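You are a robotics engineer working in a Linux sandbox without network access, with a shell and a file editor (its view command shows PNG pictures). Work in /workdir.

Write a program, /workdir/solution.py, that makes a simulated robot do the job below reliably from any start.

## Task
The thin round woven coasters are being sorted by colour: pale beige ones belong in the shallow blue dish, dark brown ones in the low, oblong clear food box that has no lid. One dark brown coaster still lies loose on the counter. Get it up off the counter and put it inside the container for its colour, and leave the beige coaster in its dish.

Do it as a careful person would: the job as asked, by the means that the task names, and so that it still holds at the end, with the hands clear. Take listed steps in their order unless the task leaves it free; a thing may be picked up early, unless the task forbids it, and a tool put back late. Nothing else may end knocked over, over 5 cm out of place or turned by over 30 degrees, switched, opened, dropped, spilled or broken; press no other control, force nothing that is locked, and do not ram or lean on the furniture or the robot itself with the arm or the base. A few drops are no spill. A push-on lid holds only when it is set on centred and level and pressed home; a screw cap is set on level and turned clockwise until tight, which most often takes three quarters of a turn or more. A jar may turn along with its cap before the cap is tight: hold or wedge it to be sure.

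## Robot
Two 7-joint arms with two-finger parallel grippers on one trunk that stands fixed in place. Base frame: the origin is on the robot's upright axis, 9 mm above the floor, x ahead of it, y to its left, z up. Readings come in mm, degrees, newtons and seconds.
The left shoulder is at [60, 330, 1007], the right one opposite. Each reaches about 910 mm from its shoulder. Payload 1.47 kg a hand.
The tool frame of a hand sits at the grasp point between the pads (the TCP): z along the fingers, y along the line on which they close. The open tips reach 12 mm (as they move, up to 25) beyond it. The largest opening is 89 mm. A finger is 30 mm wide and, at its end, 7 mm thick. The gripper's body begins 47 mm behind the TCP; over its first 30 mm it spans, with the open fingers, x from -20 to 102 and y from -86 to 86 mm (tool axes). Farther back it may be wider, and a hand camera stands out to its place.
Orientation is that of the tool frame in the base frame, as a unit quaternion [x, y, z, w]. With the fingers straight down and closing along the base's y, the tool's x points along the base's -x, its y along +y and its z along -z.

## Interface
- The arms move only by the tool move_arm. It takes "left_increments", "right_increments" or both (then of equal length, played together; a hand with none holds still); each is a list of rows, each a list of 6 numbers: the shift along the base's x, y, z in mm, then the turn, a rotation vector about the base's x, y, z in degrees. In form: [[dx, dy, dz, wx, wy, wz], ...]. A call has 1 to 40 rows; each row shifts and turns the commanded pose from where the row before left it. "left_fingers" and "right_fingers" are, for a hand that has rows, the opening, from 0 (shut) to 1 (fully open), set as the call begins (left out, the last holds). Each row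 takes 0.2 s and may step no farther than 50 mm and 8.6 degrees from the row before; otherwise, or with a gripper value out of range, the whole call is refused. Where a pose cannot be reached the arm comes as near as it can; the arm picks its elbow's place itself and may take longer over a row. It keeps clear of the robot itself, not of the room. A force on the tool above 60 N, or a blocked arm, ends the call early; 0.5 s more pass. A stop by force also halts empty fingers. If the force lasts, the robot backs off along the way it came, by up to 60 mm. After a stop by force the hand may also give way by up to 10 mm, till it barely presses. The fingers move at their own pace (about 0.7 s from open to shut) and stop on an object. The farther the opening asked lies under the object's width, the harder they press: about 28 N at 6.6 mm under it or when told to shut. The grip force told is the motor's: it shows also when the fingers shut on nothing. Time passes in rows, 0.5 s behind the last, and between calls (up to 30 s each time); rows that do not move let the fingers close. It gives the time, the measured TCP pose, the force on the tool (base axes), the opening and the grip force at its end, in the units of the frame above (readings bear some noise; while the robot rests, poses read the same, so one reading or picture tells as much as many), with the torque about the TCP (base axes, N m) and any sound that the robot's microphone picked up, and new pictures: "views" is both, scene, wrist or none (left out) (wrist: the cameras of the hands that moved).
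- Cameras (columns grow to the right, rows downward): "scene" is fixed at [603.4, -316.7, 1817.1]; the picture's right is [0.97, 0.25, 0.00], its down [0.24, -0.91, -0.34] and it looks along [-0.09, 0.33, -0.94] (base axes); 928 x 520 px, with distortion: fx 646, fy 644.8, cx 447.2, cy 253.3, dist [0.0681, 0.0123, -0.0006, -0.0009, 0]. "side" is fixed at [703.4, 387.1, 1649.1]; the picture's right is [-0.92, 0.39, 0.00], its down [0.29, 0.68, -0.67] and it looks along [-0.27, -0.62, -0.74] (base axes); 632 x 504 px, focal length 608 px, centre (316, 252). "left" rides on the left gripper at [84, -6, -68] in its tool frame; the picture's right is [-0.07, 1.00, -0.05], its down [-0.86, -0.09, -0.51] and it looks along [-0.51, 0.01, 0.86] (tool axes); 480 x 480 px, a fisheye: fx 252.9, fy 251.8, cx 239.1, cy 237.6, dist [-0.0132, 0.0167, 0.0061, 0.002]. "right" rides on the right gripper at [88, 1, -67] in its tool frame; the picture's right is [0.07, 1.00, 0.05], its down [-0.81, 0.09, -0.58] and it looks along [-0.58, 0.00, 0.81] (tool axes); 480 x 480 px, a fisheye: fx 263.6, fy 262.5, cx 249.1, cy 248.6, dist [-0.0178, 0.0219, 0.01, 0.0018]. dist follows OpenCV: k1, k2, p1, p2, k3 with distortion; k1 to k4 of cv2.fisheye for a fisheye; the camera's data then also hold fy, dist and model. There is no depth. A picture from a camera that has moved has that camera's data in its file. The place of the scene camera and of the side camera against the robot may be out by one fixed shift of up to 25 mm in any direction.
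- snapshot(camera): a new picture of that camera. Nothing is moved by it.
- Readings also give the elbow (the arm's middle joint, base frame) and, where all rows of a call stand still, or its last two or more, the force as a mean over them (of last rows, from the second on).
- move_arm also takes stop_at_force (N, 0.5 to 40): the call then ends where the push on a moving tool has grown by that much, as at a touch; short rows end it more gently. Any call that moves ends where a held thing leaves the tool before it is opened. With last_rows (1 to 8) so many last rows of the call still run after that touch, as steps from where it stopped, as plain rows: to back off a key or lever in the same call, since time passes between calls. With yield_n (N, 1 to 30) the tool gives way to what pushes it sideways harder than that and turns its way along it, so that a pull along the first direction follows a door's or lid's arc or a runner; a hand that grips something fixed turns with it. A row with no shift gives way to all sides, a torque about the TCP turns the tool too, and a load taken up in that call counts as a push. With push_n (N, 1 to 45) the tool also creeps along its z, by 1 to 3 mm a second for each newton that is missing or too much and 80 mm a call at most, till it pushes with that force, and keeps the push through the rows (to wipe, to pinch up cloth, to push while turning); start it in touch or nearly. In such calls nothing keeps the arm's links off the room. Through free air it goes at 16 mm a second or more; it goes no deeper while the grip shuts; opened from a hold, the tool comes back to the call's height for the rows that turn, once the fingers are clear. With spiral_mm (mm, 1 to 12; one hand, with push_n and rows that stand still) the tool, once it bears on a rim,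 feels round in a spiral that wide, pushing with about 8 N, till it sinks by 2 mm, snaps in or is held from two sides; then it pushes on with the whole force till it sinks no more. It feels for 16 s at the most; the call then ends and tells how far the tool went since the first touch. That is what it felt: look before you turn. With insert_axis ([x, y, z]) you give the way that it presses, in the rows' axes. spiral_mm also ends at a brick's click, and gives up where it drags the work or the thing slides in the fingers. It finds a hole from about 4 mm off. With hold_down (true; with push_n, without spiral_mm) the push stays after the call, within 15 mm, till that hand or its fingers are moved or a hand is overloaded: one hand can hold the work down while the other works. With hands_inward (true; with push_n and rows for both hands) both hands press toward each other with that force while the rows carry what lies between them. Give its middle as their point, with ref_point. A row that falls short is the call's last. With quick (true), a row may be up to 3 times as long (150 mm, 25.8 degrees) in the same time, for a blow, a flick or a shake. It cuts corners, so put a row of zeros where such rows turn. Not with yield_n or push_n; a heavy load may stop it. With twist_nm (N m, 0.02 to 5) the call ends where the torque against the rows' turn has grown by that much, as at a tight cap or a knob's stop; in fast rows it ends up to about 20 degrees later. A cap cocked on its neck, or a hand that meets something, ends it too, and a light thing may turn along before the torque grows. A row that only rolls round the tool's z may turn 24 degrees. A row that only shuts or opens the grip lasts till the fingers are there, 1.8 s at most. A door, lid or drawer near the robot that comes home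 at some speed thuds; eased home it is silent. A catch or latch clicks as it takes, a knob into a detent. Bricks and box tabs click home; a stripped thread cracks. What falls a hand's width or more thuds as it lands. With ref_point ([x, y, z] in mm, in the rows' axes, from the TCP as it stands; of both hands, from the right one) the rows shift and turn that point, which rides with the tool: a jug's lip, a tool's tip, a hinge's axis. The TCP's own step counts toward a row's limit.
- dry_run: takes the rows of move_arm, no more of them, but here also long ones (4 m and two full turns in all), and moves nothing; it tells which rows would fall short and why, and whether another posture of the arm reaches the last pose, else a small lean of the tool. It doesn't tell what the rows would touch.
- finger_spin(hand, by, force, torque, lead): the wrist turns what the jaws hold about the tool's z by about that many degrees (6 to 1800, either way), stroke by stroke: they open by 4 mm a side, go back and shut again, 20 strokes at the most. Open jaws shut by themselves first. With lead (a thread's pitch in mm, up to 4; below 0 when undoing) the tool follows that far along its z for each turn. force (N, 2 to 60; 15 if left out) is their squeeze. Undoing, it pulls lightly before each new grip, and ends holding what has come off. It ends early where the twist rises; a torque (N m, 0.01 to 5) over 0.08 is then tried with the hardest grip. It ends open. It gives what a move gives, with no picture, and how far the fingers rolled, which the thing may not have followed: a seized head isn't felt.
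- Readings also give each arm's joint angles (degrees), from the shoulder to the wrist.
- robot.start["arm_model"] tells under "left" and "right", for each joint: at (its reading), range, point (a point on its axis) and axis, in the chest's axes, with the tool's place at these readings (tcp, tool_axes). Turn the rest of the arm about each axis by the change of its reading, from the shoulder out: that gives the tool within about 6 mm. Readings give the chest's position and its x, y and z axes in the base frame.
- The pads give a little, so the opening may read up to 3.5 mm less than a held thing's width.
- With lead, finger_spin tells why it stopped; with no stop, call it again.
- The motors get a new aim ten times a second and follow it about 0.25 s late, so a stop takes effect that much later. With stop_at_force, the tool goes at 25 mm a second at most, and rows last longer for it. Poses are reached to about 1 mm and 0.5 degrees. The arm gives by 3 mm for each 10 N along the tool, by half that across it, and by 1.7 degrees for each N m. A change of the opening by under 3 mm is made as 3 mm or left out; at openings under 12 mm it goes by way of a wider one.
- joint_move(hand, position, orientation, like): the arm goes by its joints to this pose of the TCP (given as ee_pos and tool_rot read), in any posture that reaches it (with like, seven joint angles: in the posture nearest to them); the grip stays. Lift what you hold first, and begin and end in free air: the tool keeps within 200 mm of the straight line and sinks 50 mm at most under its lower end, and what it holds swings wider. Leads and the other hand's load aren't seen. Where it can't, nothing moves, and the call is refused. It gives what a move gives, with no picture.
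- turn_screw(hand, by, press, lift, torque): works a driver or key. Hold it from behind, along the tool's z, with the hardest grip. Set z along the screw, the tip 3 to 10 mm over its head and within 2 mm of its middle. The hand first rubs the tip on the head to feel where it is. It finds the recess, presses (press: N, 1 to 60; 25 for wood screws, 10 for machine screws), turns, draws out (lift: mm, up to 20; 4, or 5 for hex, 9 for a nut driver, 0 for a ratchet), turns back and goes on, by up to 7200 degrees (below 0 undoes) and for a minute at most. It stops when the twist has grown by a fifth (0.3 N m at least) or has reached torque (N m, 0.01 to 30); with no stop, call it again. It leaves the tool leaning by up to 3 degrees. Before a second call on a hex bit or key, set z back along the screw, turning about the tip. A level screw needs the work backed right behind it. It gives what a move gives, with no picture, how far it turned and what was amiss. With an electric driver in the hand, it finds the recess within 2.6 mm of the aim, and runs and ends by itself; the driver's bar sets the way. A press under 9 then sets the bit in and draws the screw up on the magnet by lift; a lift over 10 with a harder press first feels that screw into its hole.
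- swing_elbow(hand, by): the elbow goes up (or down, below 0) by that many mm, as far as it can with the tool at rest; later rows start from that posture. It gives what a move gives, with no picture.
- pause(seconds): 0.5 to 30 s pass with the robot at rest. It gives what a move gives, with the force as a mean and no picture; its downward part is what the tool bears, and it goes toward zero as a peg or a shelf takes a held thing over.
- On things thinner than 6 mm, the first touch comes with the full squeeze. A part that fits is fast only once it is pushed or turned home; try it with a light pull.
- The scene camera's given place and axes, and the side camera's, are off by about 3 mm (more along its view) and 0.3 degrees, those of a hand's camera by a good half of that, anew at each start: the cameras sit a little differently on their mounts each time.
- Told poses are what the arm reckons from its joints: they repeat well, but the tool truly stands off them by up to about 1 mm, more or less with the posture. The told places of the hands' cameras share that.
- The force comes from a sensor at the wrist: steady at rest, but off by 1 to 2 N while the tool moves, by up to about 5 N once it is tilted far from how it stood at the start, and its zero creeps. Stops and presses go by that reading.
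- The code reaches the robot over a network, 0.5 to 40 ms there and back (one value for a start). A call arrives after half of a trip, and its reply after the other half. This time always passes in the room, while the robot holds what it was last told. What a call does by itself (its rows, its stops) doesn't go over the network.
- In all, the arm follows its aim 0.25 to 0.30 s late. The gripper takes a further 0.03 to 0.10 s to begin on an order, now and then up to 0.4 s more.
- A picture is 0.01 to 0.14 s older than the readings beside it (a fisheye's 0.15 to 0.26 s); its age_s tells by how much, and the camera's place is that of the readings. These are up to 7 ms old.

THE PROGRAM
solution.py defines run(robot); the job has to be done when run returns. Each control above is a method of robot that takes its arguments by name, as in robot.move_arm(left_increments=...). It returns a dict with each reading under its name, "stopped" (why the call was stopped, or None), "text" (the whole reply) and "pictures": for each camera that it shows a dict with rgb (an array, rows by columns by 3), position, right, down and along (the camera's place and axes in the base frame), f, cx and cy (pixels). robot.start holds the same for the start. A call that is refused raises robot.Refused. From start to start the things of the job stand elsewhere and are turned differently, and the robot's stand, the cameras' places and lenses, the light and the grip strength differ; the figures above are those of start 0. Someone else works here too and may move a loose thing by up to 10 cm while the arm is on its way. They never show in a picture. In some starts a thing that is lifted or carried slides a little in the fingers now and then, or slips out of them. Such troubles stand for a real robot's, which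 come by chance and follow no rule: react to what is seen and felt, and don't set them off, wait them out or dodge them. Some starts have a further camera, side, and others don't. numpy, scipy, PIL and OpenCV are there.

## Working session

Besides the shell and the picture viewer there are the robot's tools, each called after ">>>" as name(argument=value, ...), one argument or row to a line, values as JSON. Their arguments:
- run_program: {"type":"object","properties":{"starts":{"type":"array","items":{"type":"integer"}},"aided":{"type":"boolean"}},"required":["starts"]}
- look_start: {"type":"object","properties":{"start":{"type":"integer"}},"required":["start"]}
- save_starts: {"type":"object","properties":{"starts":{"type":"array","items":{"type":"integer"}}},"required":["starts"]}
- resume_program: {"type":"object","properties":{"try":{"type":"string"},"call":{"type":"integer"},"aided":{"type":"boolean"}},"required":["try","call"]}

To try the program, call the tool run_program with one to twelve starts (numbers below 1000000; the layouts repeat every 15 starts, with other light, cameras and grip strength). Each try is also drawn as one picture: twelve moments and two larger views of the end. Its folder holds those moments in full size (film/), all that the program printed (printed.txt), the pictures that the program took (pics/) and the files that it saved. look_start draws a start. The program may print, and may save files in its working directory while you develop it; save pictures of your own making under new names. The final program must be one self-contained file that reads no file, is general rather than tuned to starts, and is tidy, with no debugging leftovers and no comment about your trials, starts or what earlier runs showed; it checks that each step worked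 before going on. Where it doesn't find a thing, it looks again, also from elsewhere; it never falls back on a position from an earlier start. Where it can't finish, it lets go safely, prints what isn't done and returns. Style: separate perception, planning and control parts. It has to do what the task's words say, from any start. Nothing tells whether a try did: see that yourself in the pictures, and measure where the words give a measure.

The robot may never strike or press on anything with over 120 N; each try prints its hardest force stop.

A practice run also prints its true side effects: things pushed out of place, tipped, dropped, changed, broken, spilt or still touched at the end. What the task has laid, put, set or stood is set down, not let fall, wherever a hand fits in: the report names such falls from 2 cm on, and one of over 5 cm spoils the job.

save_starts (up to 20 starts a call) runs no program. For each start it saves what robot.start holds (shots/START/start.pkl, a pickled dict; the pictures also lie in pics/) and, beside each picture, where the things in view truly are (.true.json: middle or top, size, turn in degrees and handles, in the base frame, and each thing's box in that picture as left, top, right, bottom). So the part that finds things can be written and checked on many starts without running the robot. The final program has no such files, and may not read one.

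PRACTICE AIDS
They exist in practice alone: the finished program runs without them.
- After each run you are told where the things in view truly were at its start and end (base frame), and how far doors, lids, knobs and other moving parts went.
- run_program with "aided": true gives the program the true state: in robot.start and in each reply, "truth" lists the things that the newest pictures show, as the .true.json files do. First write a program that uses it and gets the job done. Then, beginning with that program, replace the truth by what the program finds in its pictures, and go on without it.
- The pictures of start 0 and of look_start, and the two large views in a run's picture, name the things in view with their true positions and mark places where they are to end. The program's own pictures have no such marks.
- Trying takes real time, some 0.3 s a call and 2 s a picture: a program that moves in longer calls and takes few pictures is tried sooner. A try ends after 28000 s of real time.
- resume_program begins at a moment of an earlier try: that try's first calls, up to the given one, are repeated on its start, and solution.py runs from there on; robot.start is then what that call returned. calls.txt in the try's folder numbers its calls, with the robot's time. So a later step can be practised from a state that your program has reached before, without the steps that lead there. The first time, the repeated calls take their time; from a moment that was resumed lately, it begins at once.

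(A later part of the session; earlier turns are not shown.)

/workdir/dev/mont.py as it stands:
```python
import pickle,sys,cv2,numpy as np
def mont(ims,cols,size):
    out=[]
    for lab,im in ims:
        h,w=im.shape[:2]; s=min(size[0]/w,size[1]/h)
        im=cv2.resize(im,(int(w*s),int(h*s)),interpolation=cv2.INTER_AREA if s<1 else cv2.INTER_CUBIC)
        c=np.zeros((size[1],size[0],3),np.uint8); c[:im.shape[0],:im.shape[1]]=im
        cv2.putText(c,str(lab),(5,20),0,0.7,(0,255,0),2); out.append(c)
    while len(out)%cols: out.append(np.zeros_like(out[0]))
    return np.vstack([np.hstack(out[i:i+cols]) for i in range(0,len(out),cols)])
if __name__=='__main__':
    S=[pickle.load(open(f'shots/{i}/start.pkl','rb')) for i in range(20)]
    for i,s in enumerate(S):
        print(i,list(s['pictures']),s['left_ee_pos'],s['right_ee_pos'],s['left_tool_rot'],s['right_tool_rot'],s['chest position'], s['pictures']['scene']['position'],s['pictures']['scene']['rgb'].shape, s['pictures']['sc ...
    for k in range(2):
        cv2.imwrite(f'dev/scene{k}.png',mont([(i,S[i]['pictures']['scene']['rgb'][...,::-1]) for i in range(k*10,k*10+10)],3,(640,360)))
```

View /workdir/dev/scene0.png

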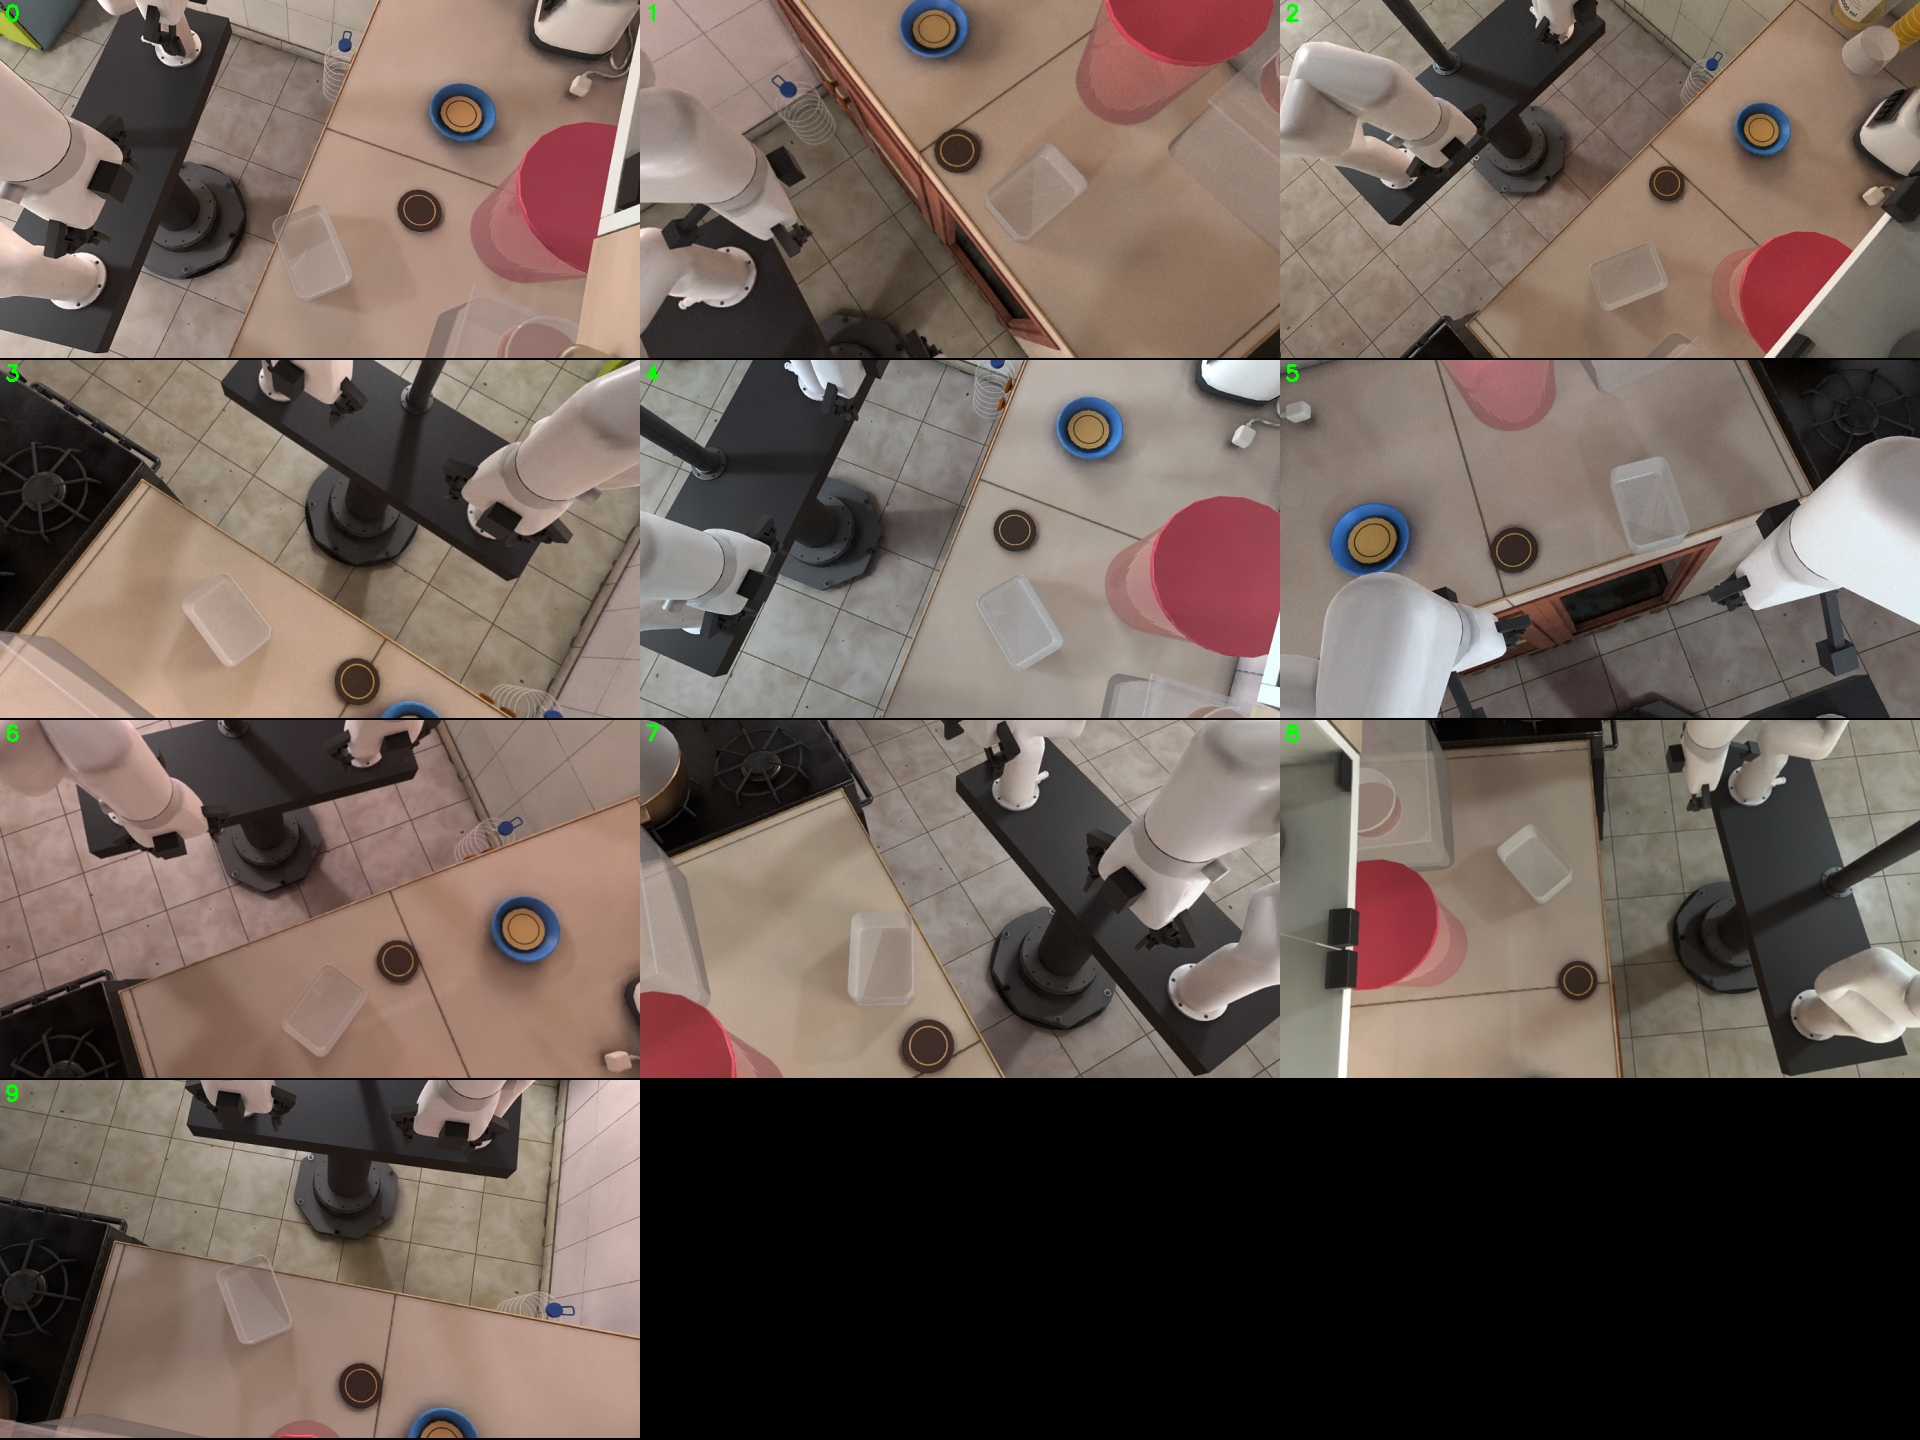

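View /workdir/dev/scene1.png

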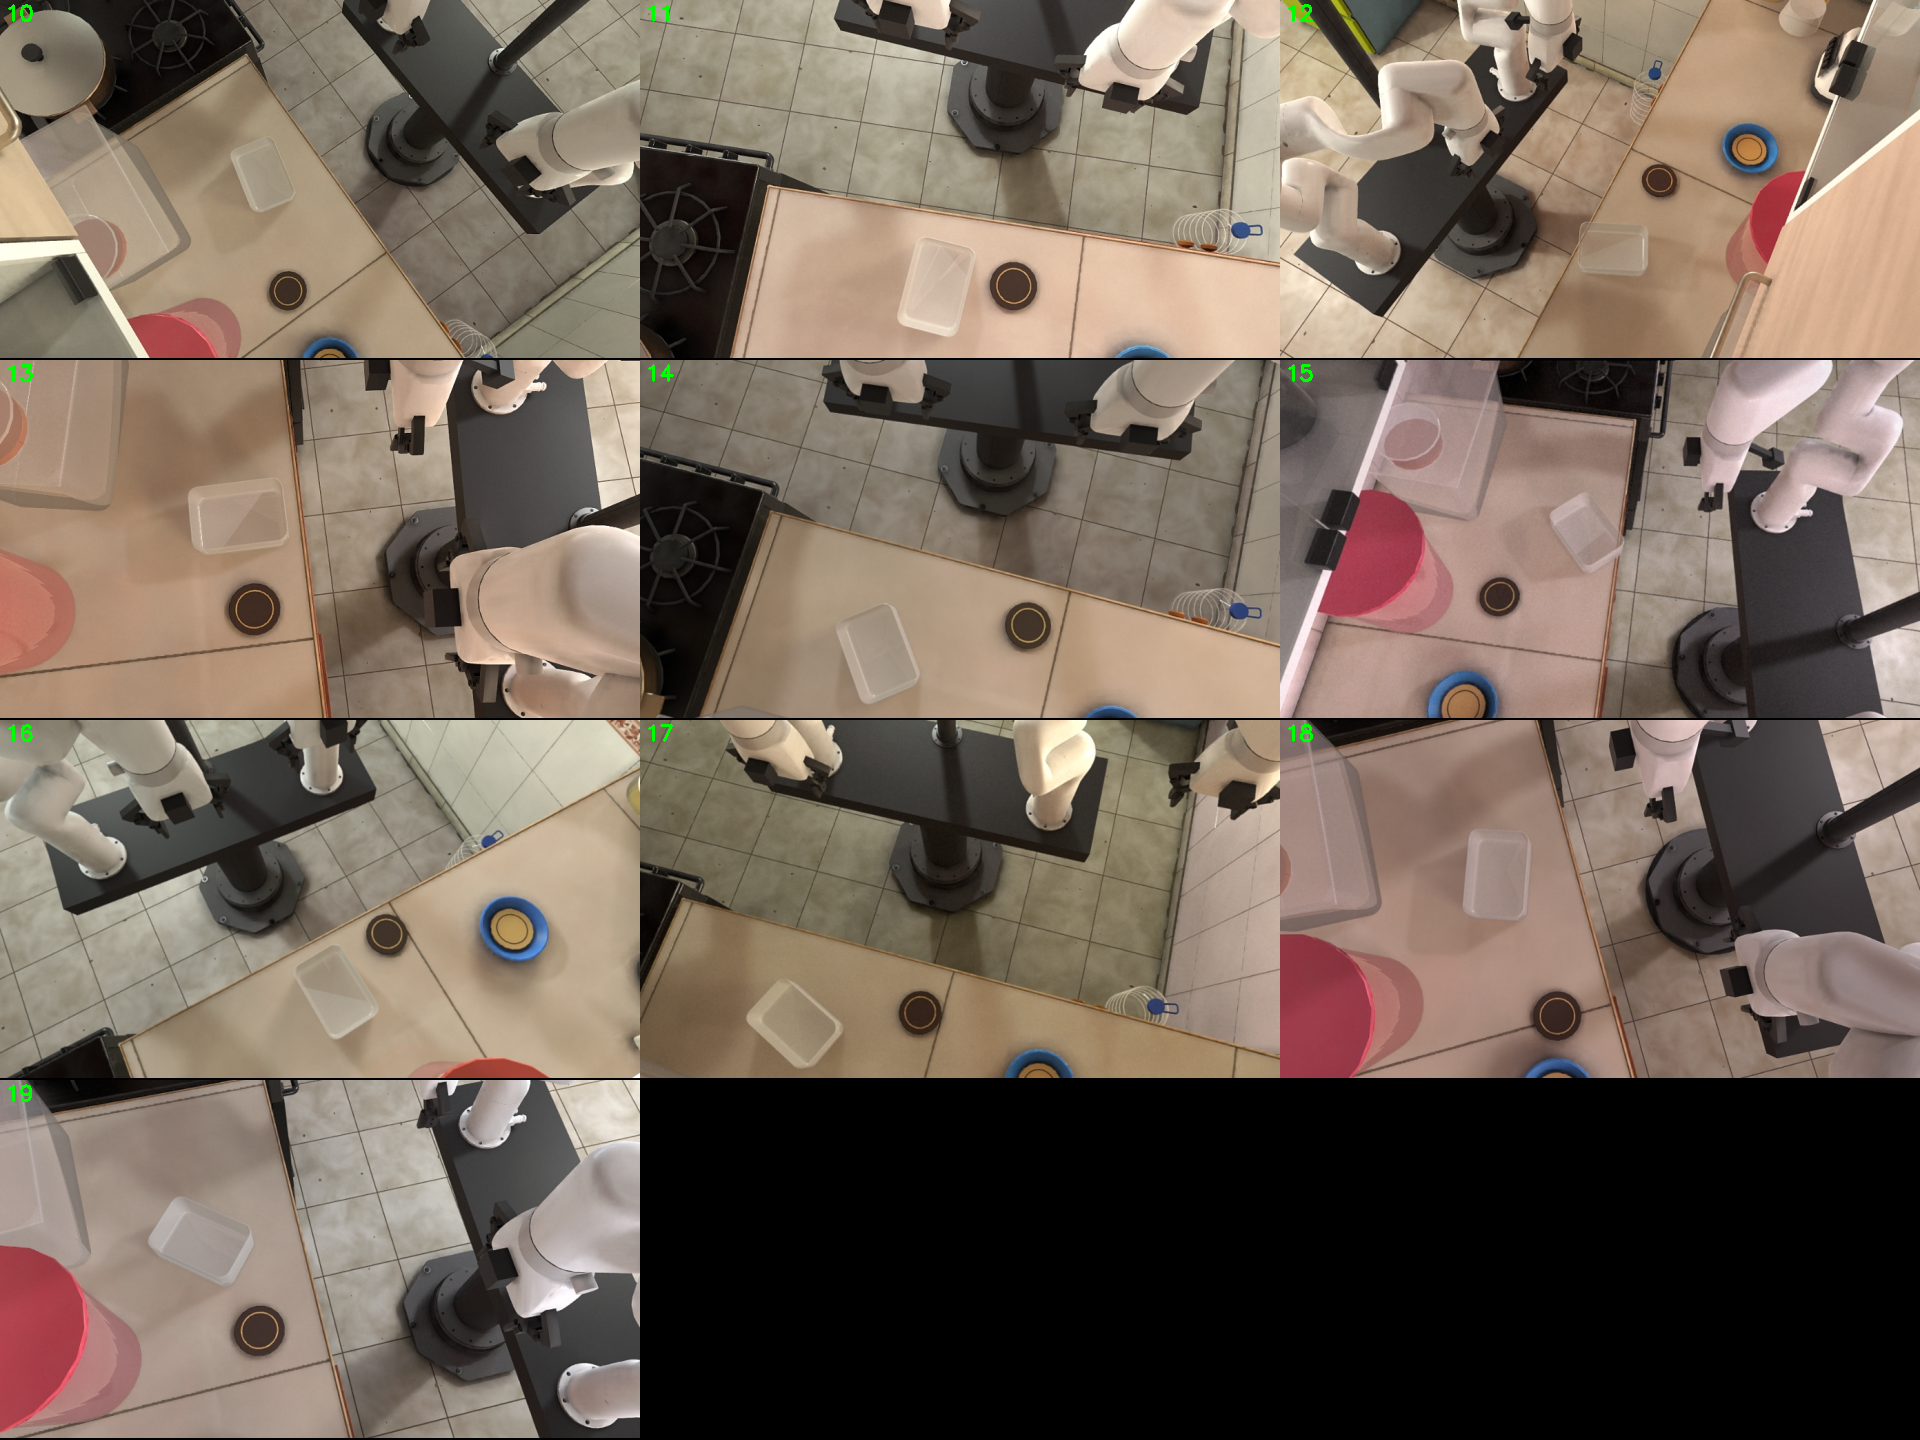

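```bash
cd /workdir; cat > dev/util.py <<'E'
import numpy as np
from scipy.spatial.transform import Rotation as Rot
def tool_R(yaw, tilt=0.0):
    """tool x (camera side) points along yaw; fingers lean toward yaw by tilt"""
    c,s=np.cos(np.radians(yaw)),np.sin(np.radians(yaw)); a=np.radians(tilt)
    u=np.array([c,s,0.]); up=np.array([0,0,1.])
    z=np.sin(a)*u-np.cos(a)*up; x=np.cos(a)*u+np.sin(a)*up
    return np.column_stack([x,np.cross(z,x),z])
class Arm:
    def __init__(s,robot,hand):
        s.robot=robot; s.hand=hand; s.r=robot.start
    @property
    def p(s): return np.array(s.r[s.hand+'_ee_pos'],float)
    @property
    def R(s): return Rot.from_quat(s.r[s.hand+'_tool_rot']).as_matrix()
    @property
    def F(s): return np.array(s.r[s.hand+'_ft_force'],float)
    @property
    def w(s): return s.r[s.hand+'_width']
    def rows(s,rows,fingers=None,**kw):
        a={s.hand+'_increments':[list(map(float,r)) for r in rows]}
        if fingers is not None: a[s.hand+'_fingers']=float(fingers)
        s.r=s.robot.move_arm(**a,**kw); return s.r
    def go(s,p,R=None,step=40,ang=8,still=0,**kw):
        d=np.array(p)-s.p
        w=np.zeros(3) if R is None else Rot.from_matrix(R@s.R.T).as_rotvec(degrees=True)
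        n=int(max(1,np.ceil(np.linalg.norm(d)/step),np.ceil(np.linalg.norm(w)/ang)))
        return s.rows([np.r_[d,w]/n]*n+[np.zeros(6)]*still,**kw)
    def say(s,lab):
        r=s.r;h=s.hand
        print(lab,'t',r['time'],'p',r[h+'_ee_pos'],'F',r[h+'_ft_force'],'w',r[h+'_width'],'g',r[h+'_finger_force'],'q',r[h+'_joint angles'],r['stopped'])
def thing(r,name,near=None):
    t=r.get('truth')
    if isinstance(t,dict): t=t.get('things',t)
    c=[x for x in t if x['name']==name]
    if near is not None: c.sort(key=lambda x:np.linalg.norm(np.array(x.get('centre',x.get('top')))[:2]-near[:2]))
    return c[0] if c else None
E
cat > solution.py <<'E'
import sys; sys.path.insert(0,'/workdir/dev')
import numpy as np
from scipy.spatial.transform import Rotation as Rot
def tool_R(yaw, tilt=0.0):
    c,s=np.cos(np.radians(yaw)),np.sin(np.radians(yaw)); a=np.radians(tilt)
    u=np.array([c,s,0.]); up=np.array([0,0,1.])
    z=np.sin(a)*u-np.cos(a)*up; x=np.cos(a)*u+np.sin(a)*up
    return np.column_stack([x,np.cross(z,x),z])
E
cat dev/util.py > solution.py; cat >> solution.py <<'E'
def run(robot):
    print(robot.start['truth'])
    A=Arm(robot,'left')
    c=thing(robot.start,'woven coaster'); C=np.array(c['centre']); z0=c['foot_top_z'][0]
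    yaw=90
    R=tool_R(yaw); u=R[:,0]
    A.go(C+[0,0,200]+27*u,R,views='both'); A.say('above'); print(A.r['text'])
    for off in [12,9,15,18,22]:
        c=thing(A.r,'woven coaster',C); C=np.array(c['centre']); print(c)
        P=C+(15+off)*u; P[2]=z0+12+15
        A.go(P,R,still=1); A.say('pre')
        A.go(P-[0,0,25],R,step=2,stop_at_force=3); A.say('touch')
        A.rows([[0,0,2,0,0,0],[0]*6]); A.say('back')
        A.rows([[0]*6]*3,fingers=0.85,views='wrist'); A.say('shut'); print(thing(A.r,'woven coaster',C))
        A.go(A.p+[0,0,15],step=8,still=2,views='both'); A.say('lift'); print(thing(A.r,'woven coaster',C))
        A.r=robot.pause(seconds=5); A.say('pause')
        A.rows([[0]*6],views='wrist'); print(thing(A.r,'woven coaster',C))
        A.go(A.p-[0,0,14],step=5,still=1); A.say('down')
        A.rows([[0]*6]*3,fingers=1); A.say('open')
        A.go(A.p+[0,0,60],views='wrist'); A.say('up')
E
```

```text
(no output)
```

>>> run_program(
  starts=[1],
  aided=true,
)

```text
start 1: the program crashed; ended at 5 s after 3 calls; force stops 0; side effects: none; picture: runs/002_start1/film.png
truly, at the start (base frame, mm): woven coaster middle [600.0, 250.0, 932.0], turned 128.0 degrees; foodbox top [668.0, 96.0, 933.0], turned -173.0 degrees; food box middle [668.0, 96.0, 961.0], turned -173.0 degrees
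truly, at the end (base frame, mm): woven coaster middle [600.0, 250.0, 932.0], turned 128.0 degrees; foodbox top [668.0, 96.0, 933.0], turned -173.0 degrees; food box middle [668.0, 96.0, 961.0], turned -173.0 degrees; woven coaster middle [699.0, 495.0, 942.0], turned -85.0 degrees; shallow dish middle [699.0, 495.0, 944.0], turned -85.0 degrees
6.0], 'yaw': 128.0, 'tilt': 0, 'foot_top_z': [929.0, 935.0]}, {'name': 'foodbox', 'top': [668.0, 96.0, 933.0], 'size': [154.0, 104.0], 'yaw': -173.0}, {'name': 'food box', 'centre': [668.0, 96.0, 961.0], 'size': [160.0, 110.0, 65.0], 'yaw': -173.0, 'tilt': 0, 'foot_top_z': [929.0, 994.0]}]
above t 3.0 p [498.8, 263.9, 1148.7] F [0.1, -0.1, -0.1] w 88.8 g 0.0 q [153.6, -82.8, -27.7, 83.4, -87.0, 152.6, -175.4] None
time: 3.0
left_ee_pos: [498.8, 263.9, 1148.7]
left_tool_rot: [0.489, 0.872, 0.0, 0.0]
left_ft_force: [0.1, -0.1, -0.1]
left_ft_torque: [0.02, 0.01, 0.01]
left_width: 88.8
left_finger_force: 0.0
left_joint angles: [153.6, -82.8, -27.7, 83.4, -87.0, 152.6, -175.4]
left_elbow: [326.0, 434.9, 1090.2]
left hand out of reach, approached as far as the arm can: row 8 (row 8: joint 7 at its end (1 is at the shoulder); short by 5.0 mm and 1.0 degrees)
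right_ee_pos: [383.1, -81.4, 1187.4]
right_tool_rot: [0.0, 1.0, 0.0, 0.0]
right_ft_force: [0.3, -0.4, -0.2]
right_ft_torque: [0.06, 0.04, 0.01]
right_width: 88.8
right_finger_force: 0.0
right_joint angles: [34.2, -9.1, 2.9, 90.2, 0.5, 98.9, -142.8]
right_elbow: [63.0, -325.2, 1305.0]
left joints allow a turn about the tool's z of: [0.0, -360.0]
chest position: [-0.0, 0.1, 1007.1]
chest axes: [[1.0, 0.0, 0.0], [0.0, 1.0, 0.0], [0.0, 0.0, 1.0]]
{'name': 'woven coaster', 'centre': [600.0, 250.0, 932.0], 'size': [90.0, 90.0, 6.0], 'yaw': 128.0, 'tilt': 0, 'foot_top_z': [929.0, 935.0]}
pre t 4.5 p [500.6, 262.8, 1145.5] F [0.0, -0.2, -0.3] w 88.8 g 0.1 q [154.7, -83.8, -26.8, 83.7, -88.5, 153.4, -175.5] None
Traceback (most recent call last):
  File "solution.py", line 49, in run
    A.go(P-[0,0,25],R,step=2,stop_at_force=3); A.say('touch')
    ~~~~^^^^^^^^^^^^^^^^^^^^^^^^^^^^^^^^^^^^^
  File "solution.py", line 28, in go
    return s.rows([np.r_[d,w]/n]*n+[np.zeros(6)]*still,**kw)
           ~~~~~~^^^^^^^^^^^^^^^^^^^^^^^^^^^^^^^^^^^^^^^^^^^
  File "solution.py", line 23, in rows
    s.r=s.robot.move_arm(**a,**kw); return s.r
        ~~~~~~~~~~~~~~~~^^^^^^^^^^
Refused: the rows must be a list of 1 to 40 entries
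```

```bash
cd /workdir; sed -i 's/    yaw=90/    yaw=-90/' solution.py; ls runs/002_start1 runs/002_start1/*/; cat runs/002_start1/calls.txt
```

```text
runs/002_start1:
calls.txt
film
film.png
pics
printed.txt
solution.py

runs/002_start1/film/:
00_0s.png
01_0s.png
02_0s.png
03_3s.png
04_3s.png
05_3s.png
06_3s.png
07_3s.png
08_3s.png
09_5s.png
10_5s.png
11_5s.png

runs/002_start1/pics/:
000_left.json
000_left.png
000_right.json
000_right.png
000_scene.json
000_scene.png
000_side.json
000_side.png
001_left.json
001_left.png
001_scene.json
001_scene.png
1 3.0 s move_arm
2 4.5 s move_arm
```

>>> run_program(
  starts=[1],
  aided=true,
)

```text
start 1: the program ran to its end; ended at 91 s after 51 calls; force stops 0; side effects: none; picture: runs/003_start1/film.png
truly, at the start (base frame, mm): woven coaster middle [600.0, 250.0, 932.0], turned 128.0 degrees; foodbox top [668.0, 96.0, 933.0], turned -173.0 degrees; food box middle [668.0, 96.0, 961.0], turned -173.0 degrees
truly, at the end (base frame, mm): woven coaster middle [607.0, 289.0, 932.0], turned 125.0 degrees; foodbox top [668.0, 96.0, 933.0], turned -173.0 degrees; food box middle [668.0, 96.0, 961.0], turned -173.0 degrees; woven coaster middle [699.0, 495.0, 942.0], turned -85.0 degrees; shallow dish middle [699.0, 495.0, 944.0], turned -85.0 degrees; tall plastic tub middle [955.0, 195.0, 1065.0], turned -102.0 degrees; tall tub lid middle [955.0, 195.0, 1205.0], turned -102.0 degrees; colander middle [794.0, 200.0, 615.0], turned -85.0 degrees
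size': [90.0, 90.0, 6.0], 'yaw': 124.0, 'tilt': 0, 'foot_top_z': [929.0, 935.0]}
pause t 69.1 p [604.4, 243.9, 958.2] F [-0.1, -0.1, 0.0] w 75.2 g 0.1 q [33.1, 17.8, -27.7, 97.9, 9.1, 66.6, -87.1] None
{'name': 'woven coaster', 'centre': [606.0, 286.0, 932.0], 'size': [90.0, 90.0, 6.0], 'yaw': 124.0, 'tilt': 0, 'foot_top_z': [929.0, 935.0]}
down t 71.2 p [604.6, 243.9, 946.2] F [-1.7, 0.2, 3.6] w 75.5 g 1.4 q [32.8, 18.4, -27.4, 99.2, 9.4, 64.8, -87.3] None
open t 72.5 p [604.7, 243.8, 944.1] F [-0.5, 0.1, 0.0] w 88.8 g 0.2 q [32.9, 18.5, -27.4, 99.4, 9.4, 64.5, -87.3] None
up t 73.4 p [604.4, 243.8, 1004.3] F [-0.3, -0.2, -0.4] w 88.8 g 0.0 q [32.2, 16.3, -27.2, 92.1, 7.8, 73.5, -86.2] None
{'name': 'woven coaster', 'centre': [606.0, 286.0, 932.0], 'size': [90.0, 90.0, 6.0], 'yaw': 124.0, 'tilt': 0, 'foot_top_z': [929.0, 935.0]}
pre t 74.7 p [605.8, 249.3, 955.9] F [-0.2, -0.2, 0.0] w 88.8 g 0.0 q [31.5, 17.5, -26.4, 98.5, 8.3, 65.6, -87.5] None
touch t 77.3 p [606.4, 248.7, 941.6] F [-0.6, -0.2, 0.7] w 88.8 g 0.9 q [31.1, 18.5, -25.9, 99.6, 8.9, 63.9, -87.5] stopped in row 11 (left hand): the force on the tool changed by as much as was asked; the commanded pose now lies on the row's line, as far along as the tool got
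back t 78.3 p [606.5, 248.8, 943.7] F [-0.2, 0.0, -0.1] w 88.8 g 0.1 q [31.2, 18.3, -26.0, 99.5, 8.8, 64.0, -87.4] None
shut t 79.8 p [606.8, 248.7, 946.1] F [-0.6, -0.4, 4.1] w 76.5 g 1.4 q [31.1, 18.4, -25.9, 99.0, 8.8, 64.6, -87.5] None
{'name': 'woven coaster', 'centre': [607.0, 287.0, 932.0], 'size': [90.0, 90.0, 6.0], 'yaw': 125.0, 'tilt': 0, 'foot_top_z': [929.0, 935.0]}
lift t 81.1 p [606.2, 248.6, 958.8] F [-0.2, -0.2, -0.3] w 75.5 g 0.0 q [31.0, 17.8, -25.9, 97.6, 8.4, 66.7, -87.1] None
{'name': 'woven coaster', 'centre': [606.0, 289.0, 932.0], 'size': [90.0, 90.0, 6.0], 'yaw': 125.0, 'tilt': 0, 'foot_top_z': [929.0, 935.0]}
pause t 86.7 p [606.2, 248.7, 958.8] F [-0.1, 0.0, 0.0] w 75.5 g 0.1 q [31.0, 17.8, -25.9, 97.6, 8.4, 66.7, -87.1] None
{'name': 'woven coaster', 'centre': [606.0, 289.0, 932.0], 'size': [90.0, 90.0, 6.0], 'yaw': 125.0, 'tilt': 0, 'foot_top_z': [929.0, 935.0]}
down t 88.7 p [606.8, 249.6, 946.1] F [-0.4, 1.2, 3.3] w 76.0 g 0.8 q [30.7, 18.4, -25.6, 98.8, 8.7, 64.8, -87.4] None
open t 90.1 p [606.1, 249.0, 944.3] F [-0.1, 0.0, -0.3] w 88.8 g 0.0 q [30.8, 18.3, -25.6, 99.2, 8.7, 64.5, -87.4] None
up t 91.0 p [606.4, 249.7, 1004.1] F [0.0, 0.2, -0.5] w 88.8 g 0.1 q [30.1, 16.2, -25.4, 91.9, 7.2, 73.5, -86.3] None
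```

```bash
cd /workdir; cut -c1-200 runs/003_start1/printed.txt | grep -v '^left_\|^right_'; ls runs/003_start1/pics
```

```text
[{'name': 'woven coaster', 'centre': [600.0, 250.0, 932.0], 'size': [90.0, 90.0, 6.0], 'yaw': 128.0, 'tilt': 0, 'foot_top_z': [929.0, 935.0]}, {'name': 'foodbox', 'top': [668.0, 96.0, 933.0], 'size': 
above t 3.1 p [600.1, 223.4, 1130.8] F [0.2, -0.2, -0.2] w 88.8 g 0.0 q [35.6, 20.9, -34.3, 66.1, 11.6, 96.5, -85.8] None
time: 3.1
left joints allow a turn about the tool's z of: [90.0, -280.0]
chest position: [0.1, 0.1, 1007.1]
chest axes: [[1.0, -0.0001, 0.0], [0.0001, 1.0, 0.0], [0.0, 0.0, 1.0]]
{'name': 'woven coaster', 'centre': [600.0, 250.0, 932.0], 'size': [90.0, 90.0, 6.0], 'yaw': 128.0, 'tilt': 0, 'foot_top_z': [929.0, 935.0]}
pre t 4.9 p [599.8, 223.0, 956.2] F [0.2, -0.3, -0.1] w 88.8 g 0.2 q [40.9, 18.6, -34.2, 98.5, 11.5, 66.4, -86.4] None
touch t 7.4 p [600.2, 222.7, 941.5] F [0.1, -0.1, 0.6] w 88.8 g 0.1 q [40.5, 19.5, -33.7, 99.9, 12.0, 64.2, -86.7] stopped in row 10 (left hand): the force on the tool changed by as much as was asked;
back t 8.3 p [600.5, 222.8, 943.4] F [0.0, -0.3, -0.1] w 88.8 g 0.1 q [40.5, 19.3, -33.7, 99.8, 11.9, 64.4, -86.6] None
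shut t 10.2 p [601.3, 222.3, 945.9] F [0.2, -0.7, 3.7] w 76.5 g 1.3 q [40.4, 19.5, -33.7, 99.1, 11.8, 65.0, -86.6] None
{'name': 'woven coaster', 'centre': [601.0, 265.0, 932.0], 'size': [90.0, 90.0, 6.0], 'yaw': 125.0, 'tilt': 0, 'foot_top_z': [929.0, 935.0]}
lift t 11.5 p [600.8, 223.1, 958.1] F [-0.3, -0.1, 0.2] w 76.0 g 0.0 q [40.5, 18.6, -33.8, 98.2, 11.0, 66.5, -86.1] None
{'name': 'woven coaster', 'centre': [601.0, 265.0, 932.0], 'size': [90.0, 90.0, 6.0], 'yaw': 125.0, 'tilt': 0, 'foot_top_z': [929.0, 935.0]}
pause t 17.1 p [600.7, 223.0, 958.0] F [-0.1, -0.1, 0.0] w 76.0 g 0.0 q [40.5, 18.6, -33.8, 98.2, 11.0, 66.5, -86.1] None
{'name': 'woven coaster', 'centre': [601.0, 265.0, 932.0], 'size': [90.0, 90.0, 6.0], 'yaw': 125.0, 'tilt': 0, 'foot_top_z': [929.0, 935.0]}
down t 19.1 p [601.1, 222.8, 945.9] F [-0.3, 0.2, 3.5] w 76.5 g 1.6 q [40.1, 19.3, -33.3, 99.2, 11.6, 64.9, -86.5] None
open t 20.5 p [600.3, 223.4, 943.8] F [-0.1, -0.4, 0.0] w 88.5 g 0.1 q [40.2, 19.2, -33.3, 99.7, 11.5, 64.5, -86.5] None
up t 21.4 p [600.6, 223.1, 1003.9] F [0.1, -0.2, -0.2] w 88.5 g 0.1 q [39.4, 17.0, -33.1, 92.3, 9.6, 73.5, -85.1] None
{'name': 'woven coaster', 'centre': [601.0, 265.0, 932.0], 'size': [90.0, 90.0, 6.0], 'yaw': 125.0, 'tilt': 0, 'foot_top_z': [929.0, 935.0]}
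pre t 22.5 p [600.7, 241.1, 956.1] F [0.2, -0.2, 0.1] w 88.5 g 0.1 q [37.8, 17.8, -32.6, 99.1, 10.4, 66.1, -87.6] None
touch t 25.2 p [601.1, 241.5, 941.7] F [-0.2, 0.0, 1.0] w 88.5 g 0.6 q [37.3, 18.6, -32.0, 100.5, 10.9, 64.0, -88.5] stopped in row 11 (left hand): the force on the tool changed by as much as was aske
back t 26.1 p [600.4, 240.7, 943.5] F [-0.1, 0.0, 0.1] w 88.5 g 0.0 q [37.5, 18.3, -32.0, 100.6, 10.7, 64.1, -88.3] None
shut t 27.5 p [600.4, 240.7, 944.0] F [-0.5, -0.1, 1.3] w 87.5 g 27.9 q [37.5, 18.3, -32.0, 100.6, 10.6, 64.1, -88.2] None
{'name': 'woven coaster', 'centre': [601.0, 264.0, 932.0], 'size': [90.0, 90.0, 6.0], 'yaw': 125.0, 'tilt': 0, 'foot_top_z': [929.0, 935.0]}
lift t 28.8 p [601.1, 241.1, 959.0] F [-0.2, -0.3, 0.0] w 87.5 g 27.7 q [37.3, 17.6, -32.0, 98.8, 10.1, 66.4, -87.9] None
{'name': 'woven coaster', 'centre': [602.0, 265.0, 947.0], 'size': [90.0, 90.0, 6.0], 'yaw': 125.0, 'tilt': 0, 'foot_top_z': [944.0, 950.0]}
pause t 34.4 p [601.1, 241.1, 958.8] F [-0.4, -0.4, -0.1] w 87.5 g 27.5 q [37.3, 17.7, -32.0, 98.8, 10.1, 66.4, -87.9] None
{'name': 'woven coaster', 'centre': [602.0, 265.0, 947.0], 'size': [90.0, 90.0, 6.0], 'yaw': 125.0, 'tilt': 0, 'foot_top_z': [944.0, 950.0]}
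down t 36.4 p [600.7, 241.0, 943.9] F [-0.1, -0.2, 0.1] w 87.5 g 27.8 q [37.0, 18.4, -31.6, 100.4, 10.6, 64.2, -88.2] None
open t 37.6 p [600.7, 241.0, 943.9] F [-0.1, -0.2, 0.2] w 88.8 g 0.0 q [37.0, 18.4, -31.6, 100.4, 10.6, 64.2, -88.2] None
up t 38.5 p [600.5, 241.1, 1004.4] F [0.1, -0.5, -0.3] w 88.8 g 0.0 q [36.4, 15.9, -31.4, 93.2, 8.6, 73.2, -86.9] None
{'name': 'woven coaster', 'centre': [602.0, 265.0, 932.0], 'size': [90.0, 90.0, 6.0], 'yaw': 126.0, 'tilt': 0, 'foot_top_z': [929.0, 935.0]}
pre t 39.6 p [601.9, 235.2, 955.8] F [-0.3, -0.3, 0.1] w 88.8 g 0.1 q [36.2, 17.9, -30.1, 98.7, 9.7, 65.9, -86.5] None
touch t 42.1 p [602.3, 235.1, 941.5] F [-0.5, -0.1, 0.2] w 88.8 g 0.0 q [35.8, 18.6, -29.6, 100.1, 10.2, 63.9, -86.8] stopped in row 10 (left hand): the force on the tool changed by as much as was ask
back t 43.0 p [602.3, 235.3, 943.5] F [-0.2, -0.3, 0.2] w 88.8 g 0.1 q [35.9, 18.4, -29.7, 100.0, 10.0, 64.0, -86.7] None
shut t 44.7 p [602.5, 235.0, 946.0] F [-0.5, -0.5, 1.1] w 76.0 g 0.2 q [35.8, 18.4, -29.6, 99.6, 10.1, 64.6, -86.8] stopped in row 3 (left hand): the held thing left the tool; the commanded pose is no
{'name': 'woven coaster', 'centre': [604.0, 277.0, 932.0], 'size': [90.0, 90.0, 6.0], 'yaw': 126.0, 'tilt': 0, 'foot_top_z': [929.0, 935.0]}
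lift t 46.0 p [601.8, 234.8, 960.7] F [-0.2, -0.1, -0.2] w 76.0 g 0.0 q [35.7, 17.5, -29.6, 98.2, 9.5, 66.5, -86.4] None
{'name': 'woven coaster', 'centre': [604.0, 277.0, 932.0], 'size': [90.0, 90.0, 6.0], 'yaw': 126.0, 'tilt': 0, 'foot_top_z': [929.0, 935.0]}
pause t 51.5 p [601.8, 234.7, 960.6] F [-0.2, -0.1, 0.0] w 76.0 g 0.1 q [35.7, 17.5, -29.6, 98.3, 9.5, 66.5, -86.4] None
{'name': 'woven coaster', 'centre': [604.0, 277.0, 932.0], 'size': [90.0, 90.0, 6.0], 'yaw': 126.0, 'tilt': 0, 'foot_top_z': [929.0, 935.0]}
down t 53.6 p [602.1, 234.8, 946.7] F [0.1, 0.0, 0.1] w 76.0 g 0.1 q [35.5, 18.2, -29.2, 99.7, 9.9, 64.5, -86.6] None
open t 54.9 p [602.1, 234.8, 946.7] F [0.0, -0.3, 0.1] w 88.8 g 0.1 q [35.5, 18.2, -29.2, 99.7, 9.9, 64.5, -86.6] None
up t 55.9 p [602.4, 234.9, 1006.5] F [0.2, -0.1, -0.5] w 88.8 g 0.0 q [34.8, 16.1, -29.0, 92.3, 8.2, 73.6, -85.5] None
{'name': 'woven coaster', 'centre': [604.0, 277.0, 932.0], 'size': [90.0, 90.0, 6.0], 'yaw': 126.0, 'tilt': 0, 'foot_top_z': [929.0, 935.0]}
pre t 57.0 p [603.0, 244.1, 956.4] F [-0.1, 0.0, 0.2] w 88.8 g 0.1 q [33.6, 17.7, -28.3, 98.4, 9.2, 66.3, -87.1] None
touch t 59.4 p [604.7, 243.8, 941.3] F [0.1, 0.0, 0.4] w 88.8 g 0.0 q [33.2, 18.7, -27.8, 99.6, 9.7, 64.1, -87.4] stopped in row 10 (left hand): the force on the tool changed by as much as was asked; 
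back t 60.4 p [604.7, 243.6, 943.2] F [0.0, 0.0, -0.1] w 88.8 g 0.0 q [33.2, 18.6, -27.8, 99.4, 9.6, 64.4, -87.4] None
shut t 62.2 p [605.4, 243.5, 945.8] F [-0.5, -0.5, 5.0] w 75.5 g 0.9 q [33.2, 18.5, -27.8, 99.1, 9.6, 64.7, -87.4] None
{'name': 'woven coaster', 'centre': [606.0, 286.0, 932.0], 'size': [90.0, 90.0, 6.0], 'yaw': 124.0, 'tilt': 0, 'foot_top_z': [929.0, 935.0]}
lift t 63.6 p [604.4, 243.8, 958.2] F [0.0, 0.0, 0.0] w 75.2 g 0.1 q [33.1, 17.8, -27.7, 98.0, 9.1, 66.6, -87.1] None
{'name': 'woven coaster', 'centre': [606.0, 286.0, 932.0], 'size': [90.0, 90.0, 6.0], 'yaw': 124.0, 'tilt': 0, 'foot_top_z': [929.0, 935.0]}
pause t 69.1 p [604.4, 243.9, 958.2] F [-0.1, -0.1, 0.0] w 75.2 g 0.1 q [33.1, 17.8, -27.7, 97.9, 9.1, 66.6, -87.1] None
{'name': 'woven coaster', 'centre': [606.0, 286.0, 932.0], 'size': [90.0, 90.0, 6.0], 'yaw': 124.0, 'tilt': 0, 'foot_top_z': [929.0, 935.0]}
down t 71.2 p [604.6, 243.9, 946.2] F [-1.7, 0.2, 3.6] w 75.5 g 1.4 q [32.8, 18.4, -27.4, 99.2, 9.4, 64.8, -87.3] None
open t 72.5 p [604.7, 243.8, 944.1] F [-0.5, 0.1, 0.0] w 88.8 g 0.2 q [32.9, 18.5, -27.4, 99.4, 9.4, 64.5, -87.3] None
up t 73.4 p [604.4, 243.8, 1004.3] F [-0.3, -0.2, -0.4] w 88.8 g 0.0 q [32.2, 16.3, -27.2, 92.1, 7.8, 73.5, -86.2] None
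{'name': 'woven coaster', 'centre': [606.0, 286.0, 932.0], 'size': [90.0, 90.0, 6.0], 'yaw': 124.0, 'tilt': 0, 'foot_top_z': [929.0, 935.0]}
pre t 74.7 p [605.8, 249.3, 955.9] F [-0.2, -0.2, 0.0] w 88.8 g 0.0 q [31.5, 17.5, -26.4, 98.5, 8.3, 65.6, -87.5] None
touch t 77.3 p [606.4, 248.7, 941.6] F [-0.6, -0.2, 0.7] w 88.8 g 0.9 q [31.1, 18.5, -25.9, 99.6, 8.9, 63.9, -87.5] stopped in row 11 (left hand): the force on the tool changed by as much as was asked
back t 78.3 p [606.5, 248.8, 943.7] F [-0.2, 0.0, -0.1] w 88.8 g 0.1 q [31.2, 18.3, -26.0, 99.5, 8.8, 64.0, -87.4] None
shut t 79.8 p [606.8, 248.7, 946.1] F [-0.6, -0.4, 4.1] w 76.5 g 1.4 q [31.1, 18.4, -25.9, 99.0, 8.8, 64.6, -87.5] None
{'name': 'woven coaster', 'centre': [607.0, 287.0, 932.0], 'size': [90.0, 90.0, 6.0], 'yaw': 125.0, 'tilt': 0, 'foot_top_z': [929.0, 935.0]}
lift t 81.1 p [606.2, 248.6, 958.8] F [-0.2, -0.2, -0.3] w 75.5 g 0.0 q [31.0, 17.8, -25.9, 97.6, 8.4, 66.7, -87.1] None
{'name': 'woven coaster', 'centre': [606.0, 289.0, 932.0], 'size': [90.0, 90.0, 6.0], 'yaw': 125.0, 'tilt': 0, 'foot_top_z': [929.0, 935.0]}
pause t 86.7 p [606.2, 248.7, 958.8] F [-0.1, 0.0, 0.0] w 75.5 g 0.1 q [31.0, 17.8, -25.9, 97.6, 8.4, 66.7, -87.1] None
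{'name': 'woven coaster', 'centre': [606.0, 289.0, 932.0], 'size': [90.0, 90.0, 6.0], 'yaw': 125.0, 'tilt': 0, 'foot_top_z': [929.0, 935.0]}
down t 88.7 p [606.8, 249.6, 946.1] F [-0.4, 1.2, 3.3] w 76.0 g 0.8 q [30.7, 18.4, -25.6, 98.8, 8.7, 64.8, -87.4] None
open t 90.1 p [606.1, 249.0, 944.3] F [-0.1, 0.0, -0.3] w 88.8 g 0.0 q [30.8, 18.3, -25.6, 99.2, 8.7, 64.5, -87.4] None
up t 91.0 p [606.4, 249.7, 1004.1] F [0.0, 0.2, -0.5] w 88.8 g 0.1 q [30.1, 16.2, -25.4, 91.9, 7.2, 73.5, -86.3] None
000_left.json
000_left.png
000_right.json
000_right.png
000_scene.json
000_scene.png
000_side.json
000_side.png
001_left.json
001_left.png
001_scene.json
001_scene.png
006_left.json
006_left.png
007_left.json
007_left.png
007_scene.json
007_scene.png
010_left.json
010_left.png
013_left.json
013_left.png
018_left.json
018_left.png
019_left.json
019_left.png
019_scene.json
019_scene.png
022_left.json
022_left.png
025_left.json
025_left.png
030_left.json
030_left.png
032_left.json
032_left.png
032_scene.json
032_scene.png
035_left.json
035_left.png
038_left.json
038_left.png
043_left.json
043_left.png
045_left.json
045_left.png
045_scene.json
045_scene.png
048_left.json
048_left.png
051_left.json
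051_left.png
056_left.json
056_left.png
058_left.json
058_left.png
058_scene.json
058_scene.png
061_left.json
061_left.png
064_left.json
064_left.png
```

View /workdir/runs/003_start1/film.png

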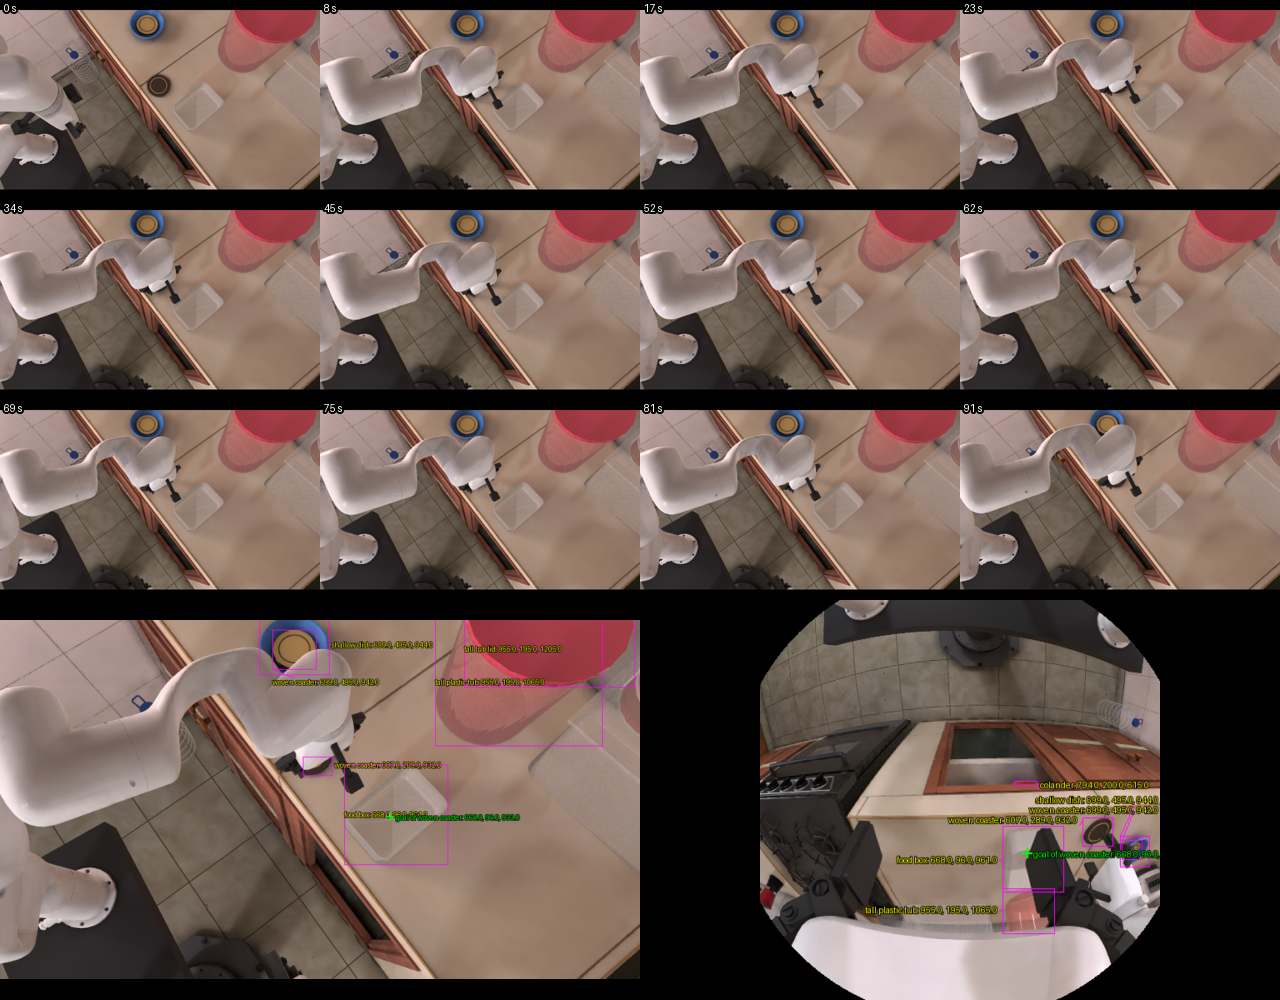

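```bash
cd /workdir; cat > dev/m.py <<'E'
import sys,cv2,os
sys.path.insert(0,'/workdir/dev')
from mont import mont
out,cols,w,h=sys.argv[1],int(sys.argv[2]),int(sys.argv[3]),int(sys.argv[4])
cv2.imwrite(out,mont([(f.split('/')[1]+' '+os.path.basename(f)[:-4],cv2.imread(f)) for f in sys.argv[5:]],cols,(w,h)))
E
P=runs/003_start1/pics; python3 dev/m.py dev/v.png 2 800 800 $P/001_left.png $P/018_left.png $P/019_left.png $P/025_left.png
```

```text
(no output)
```

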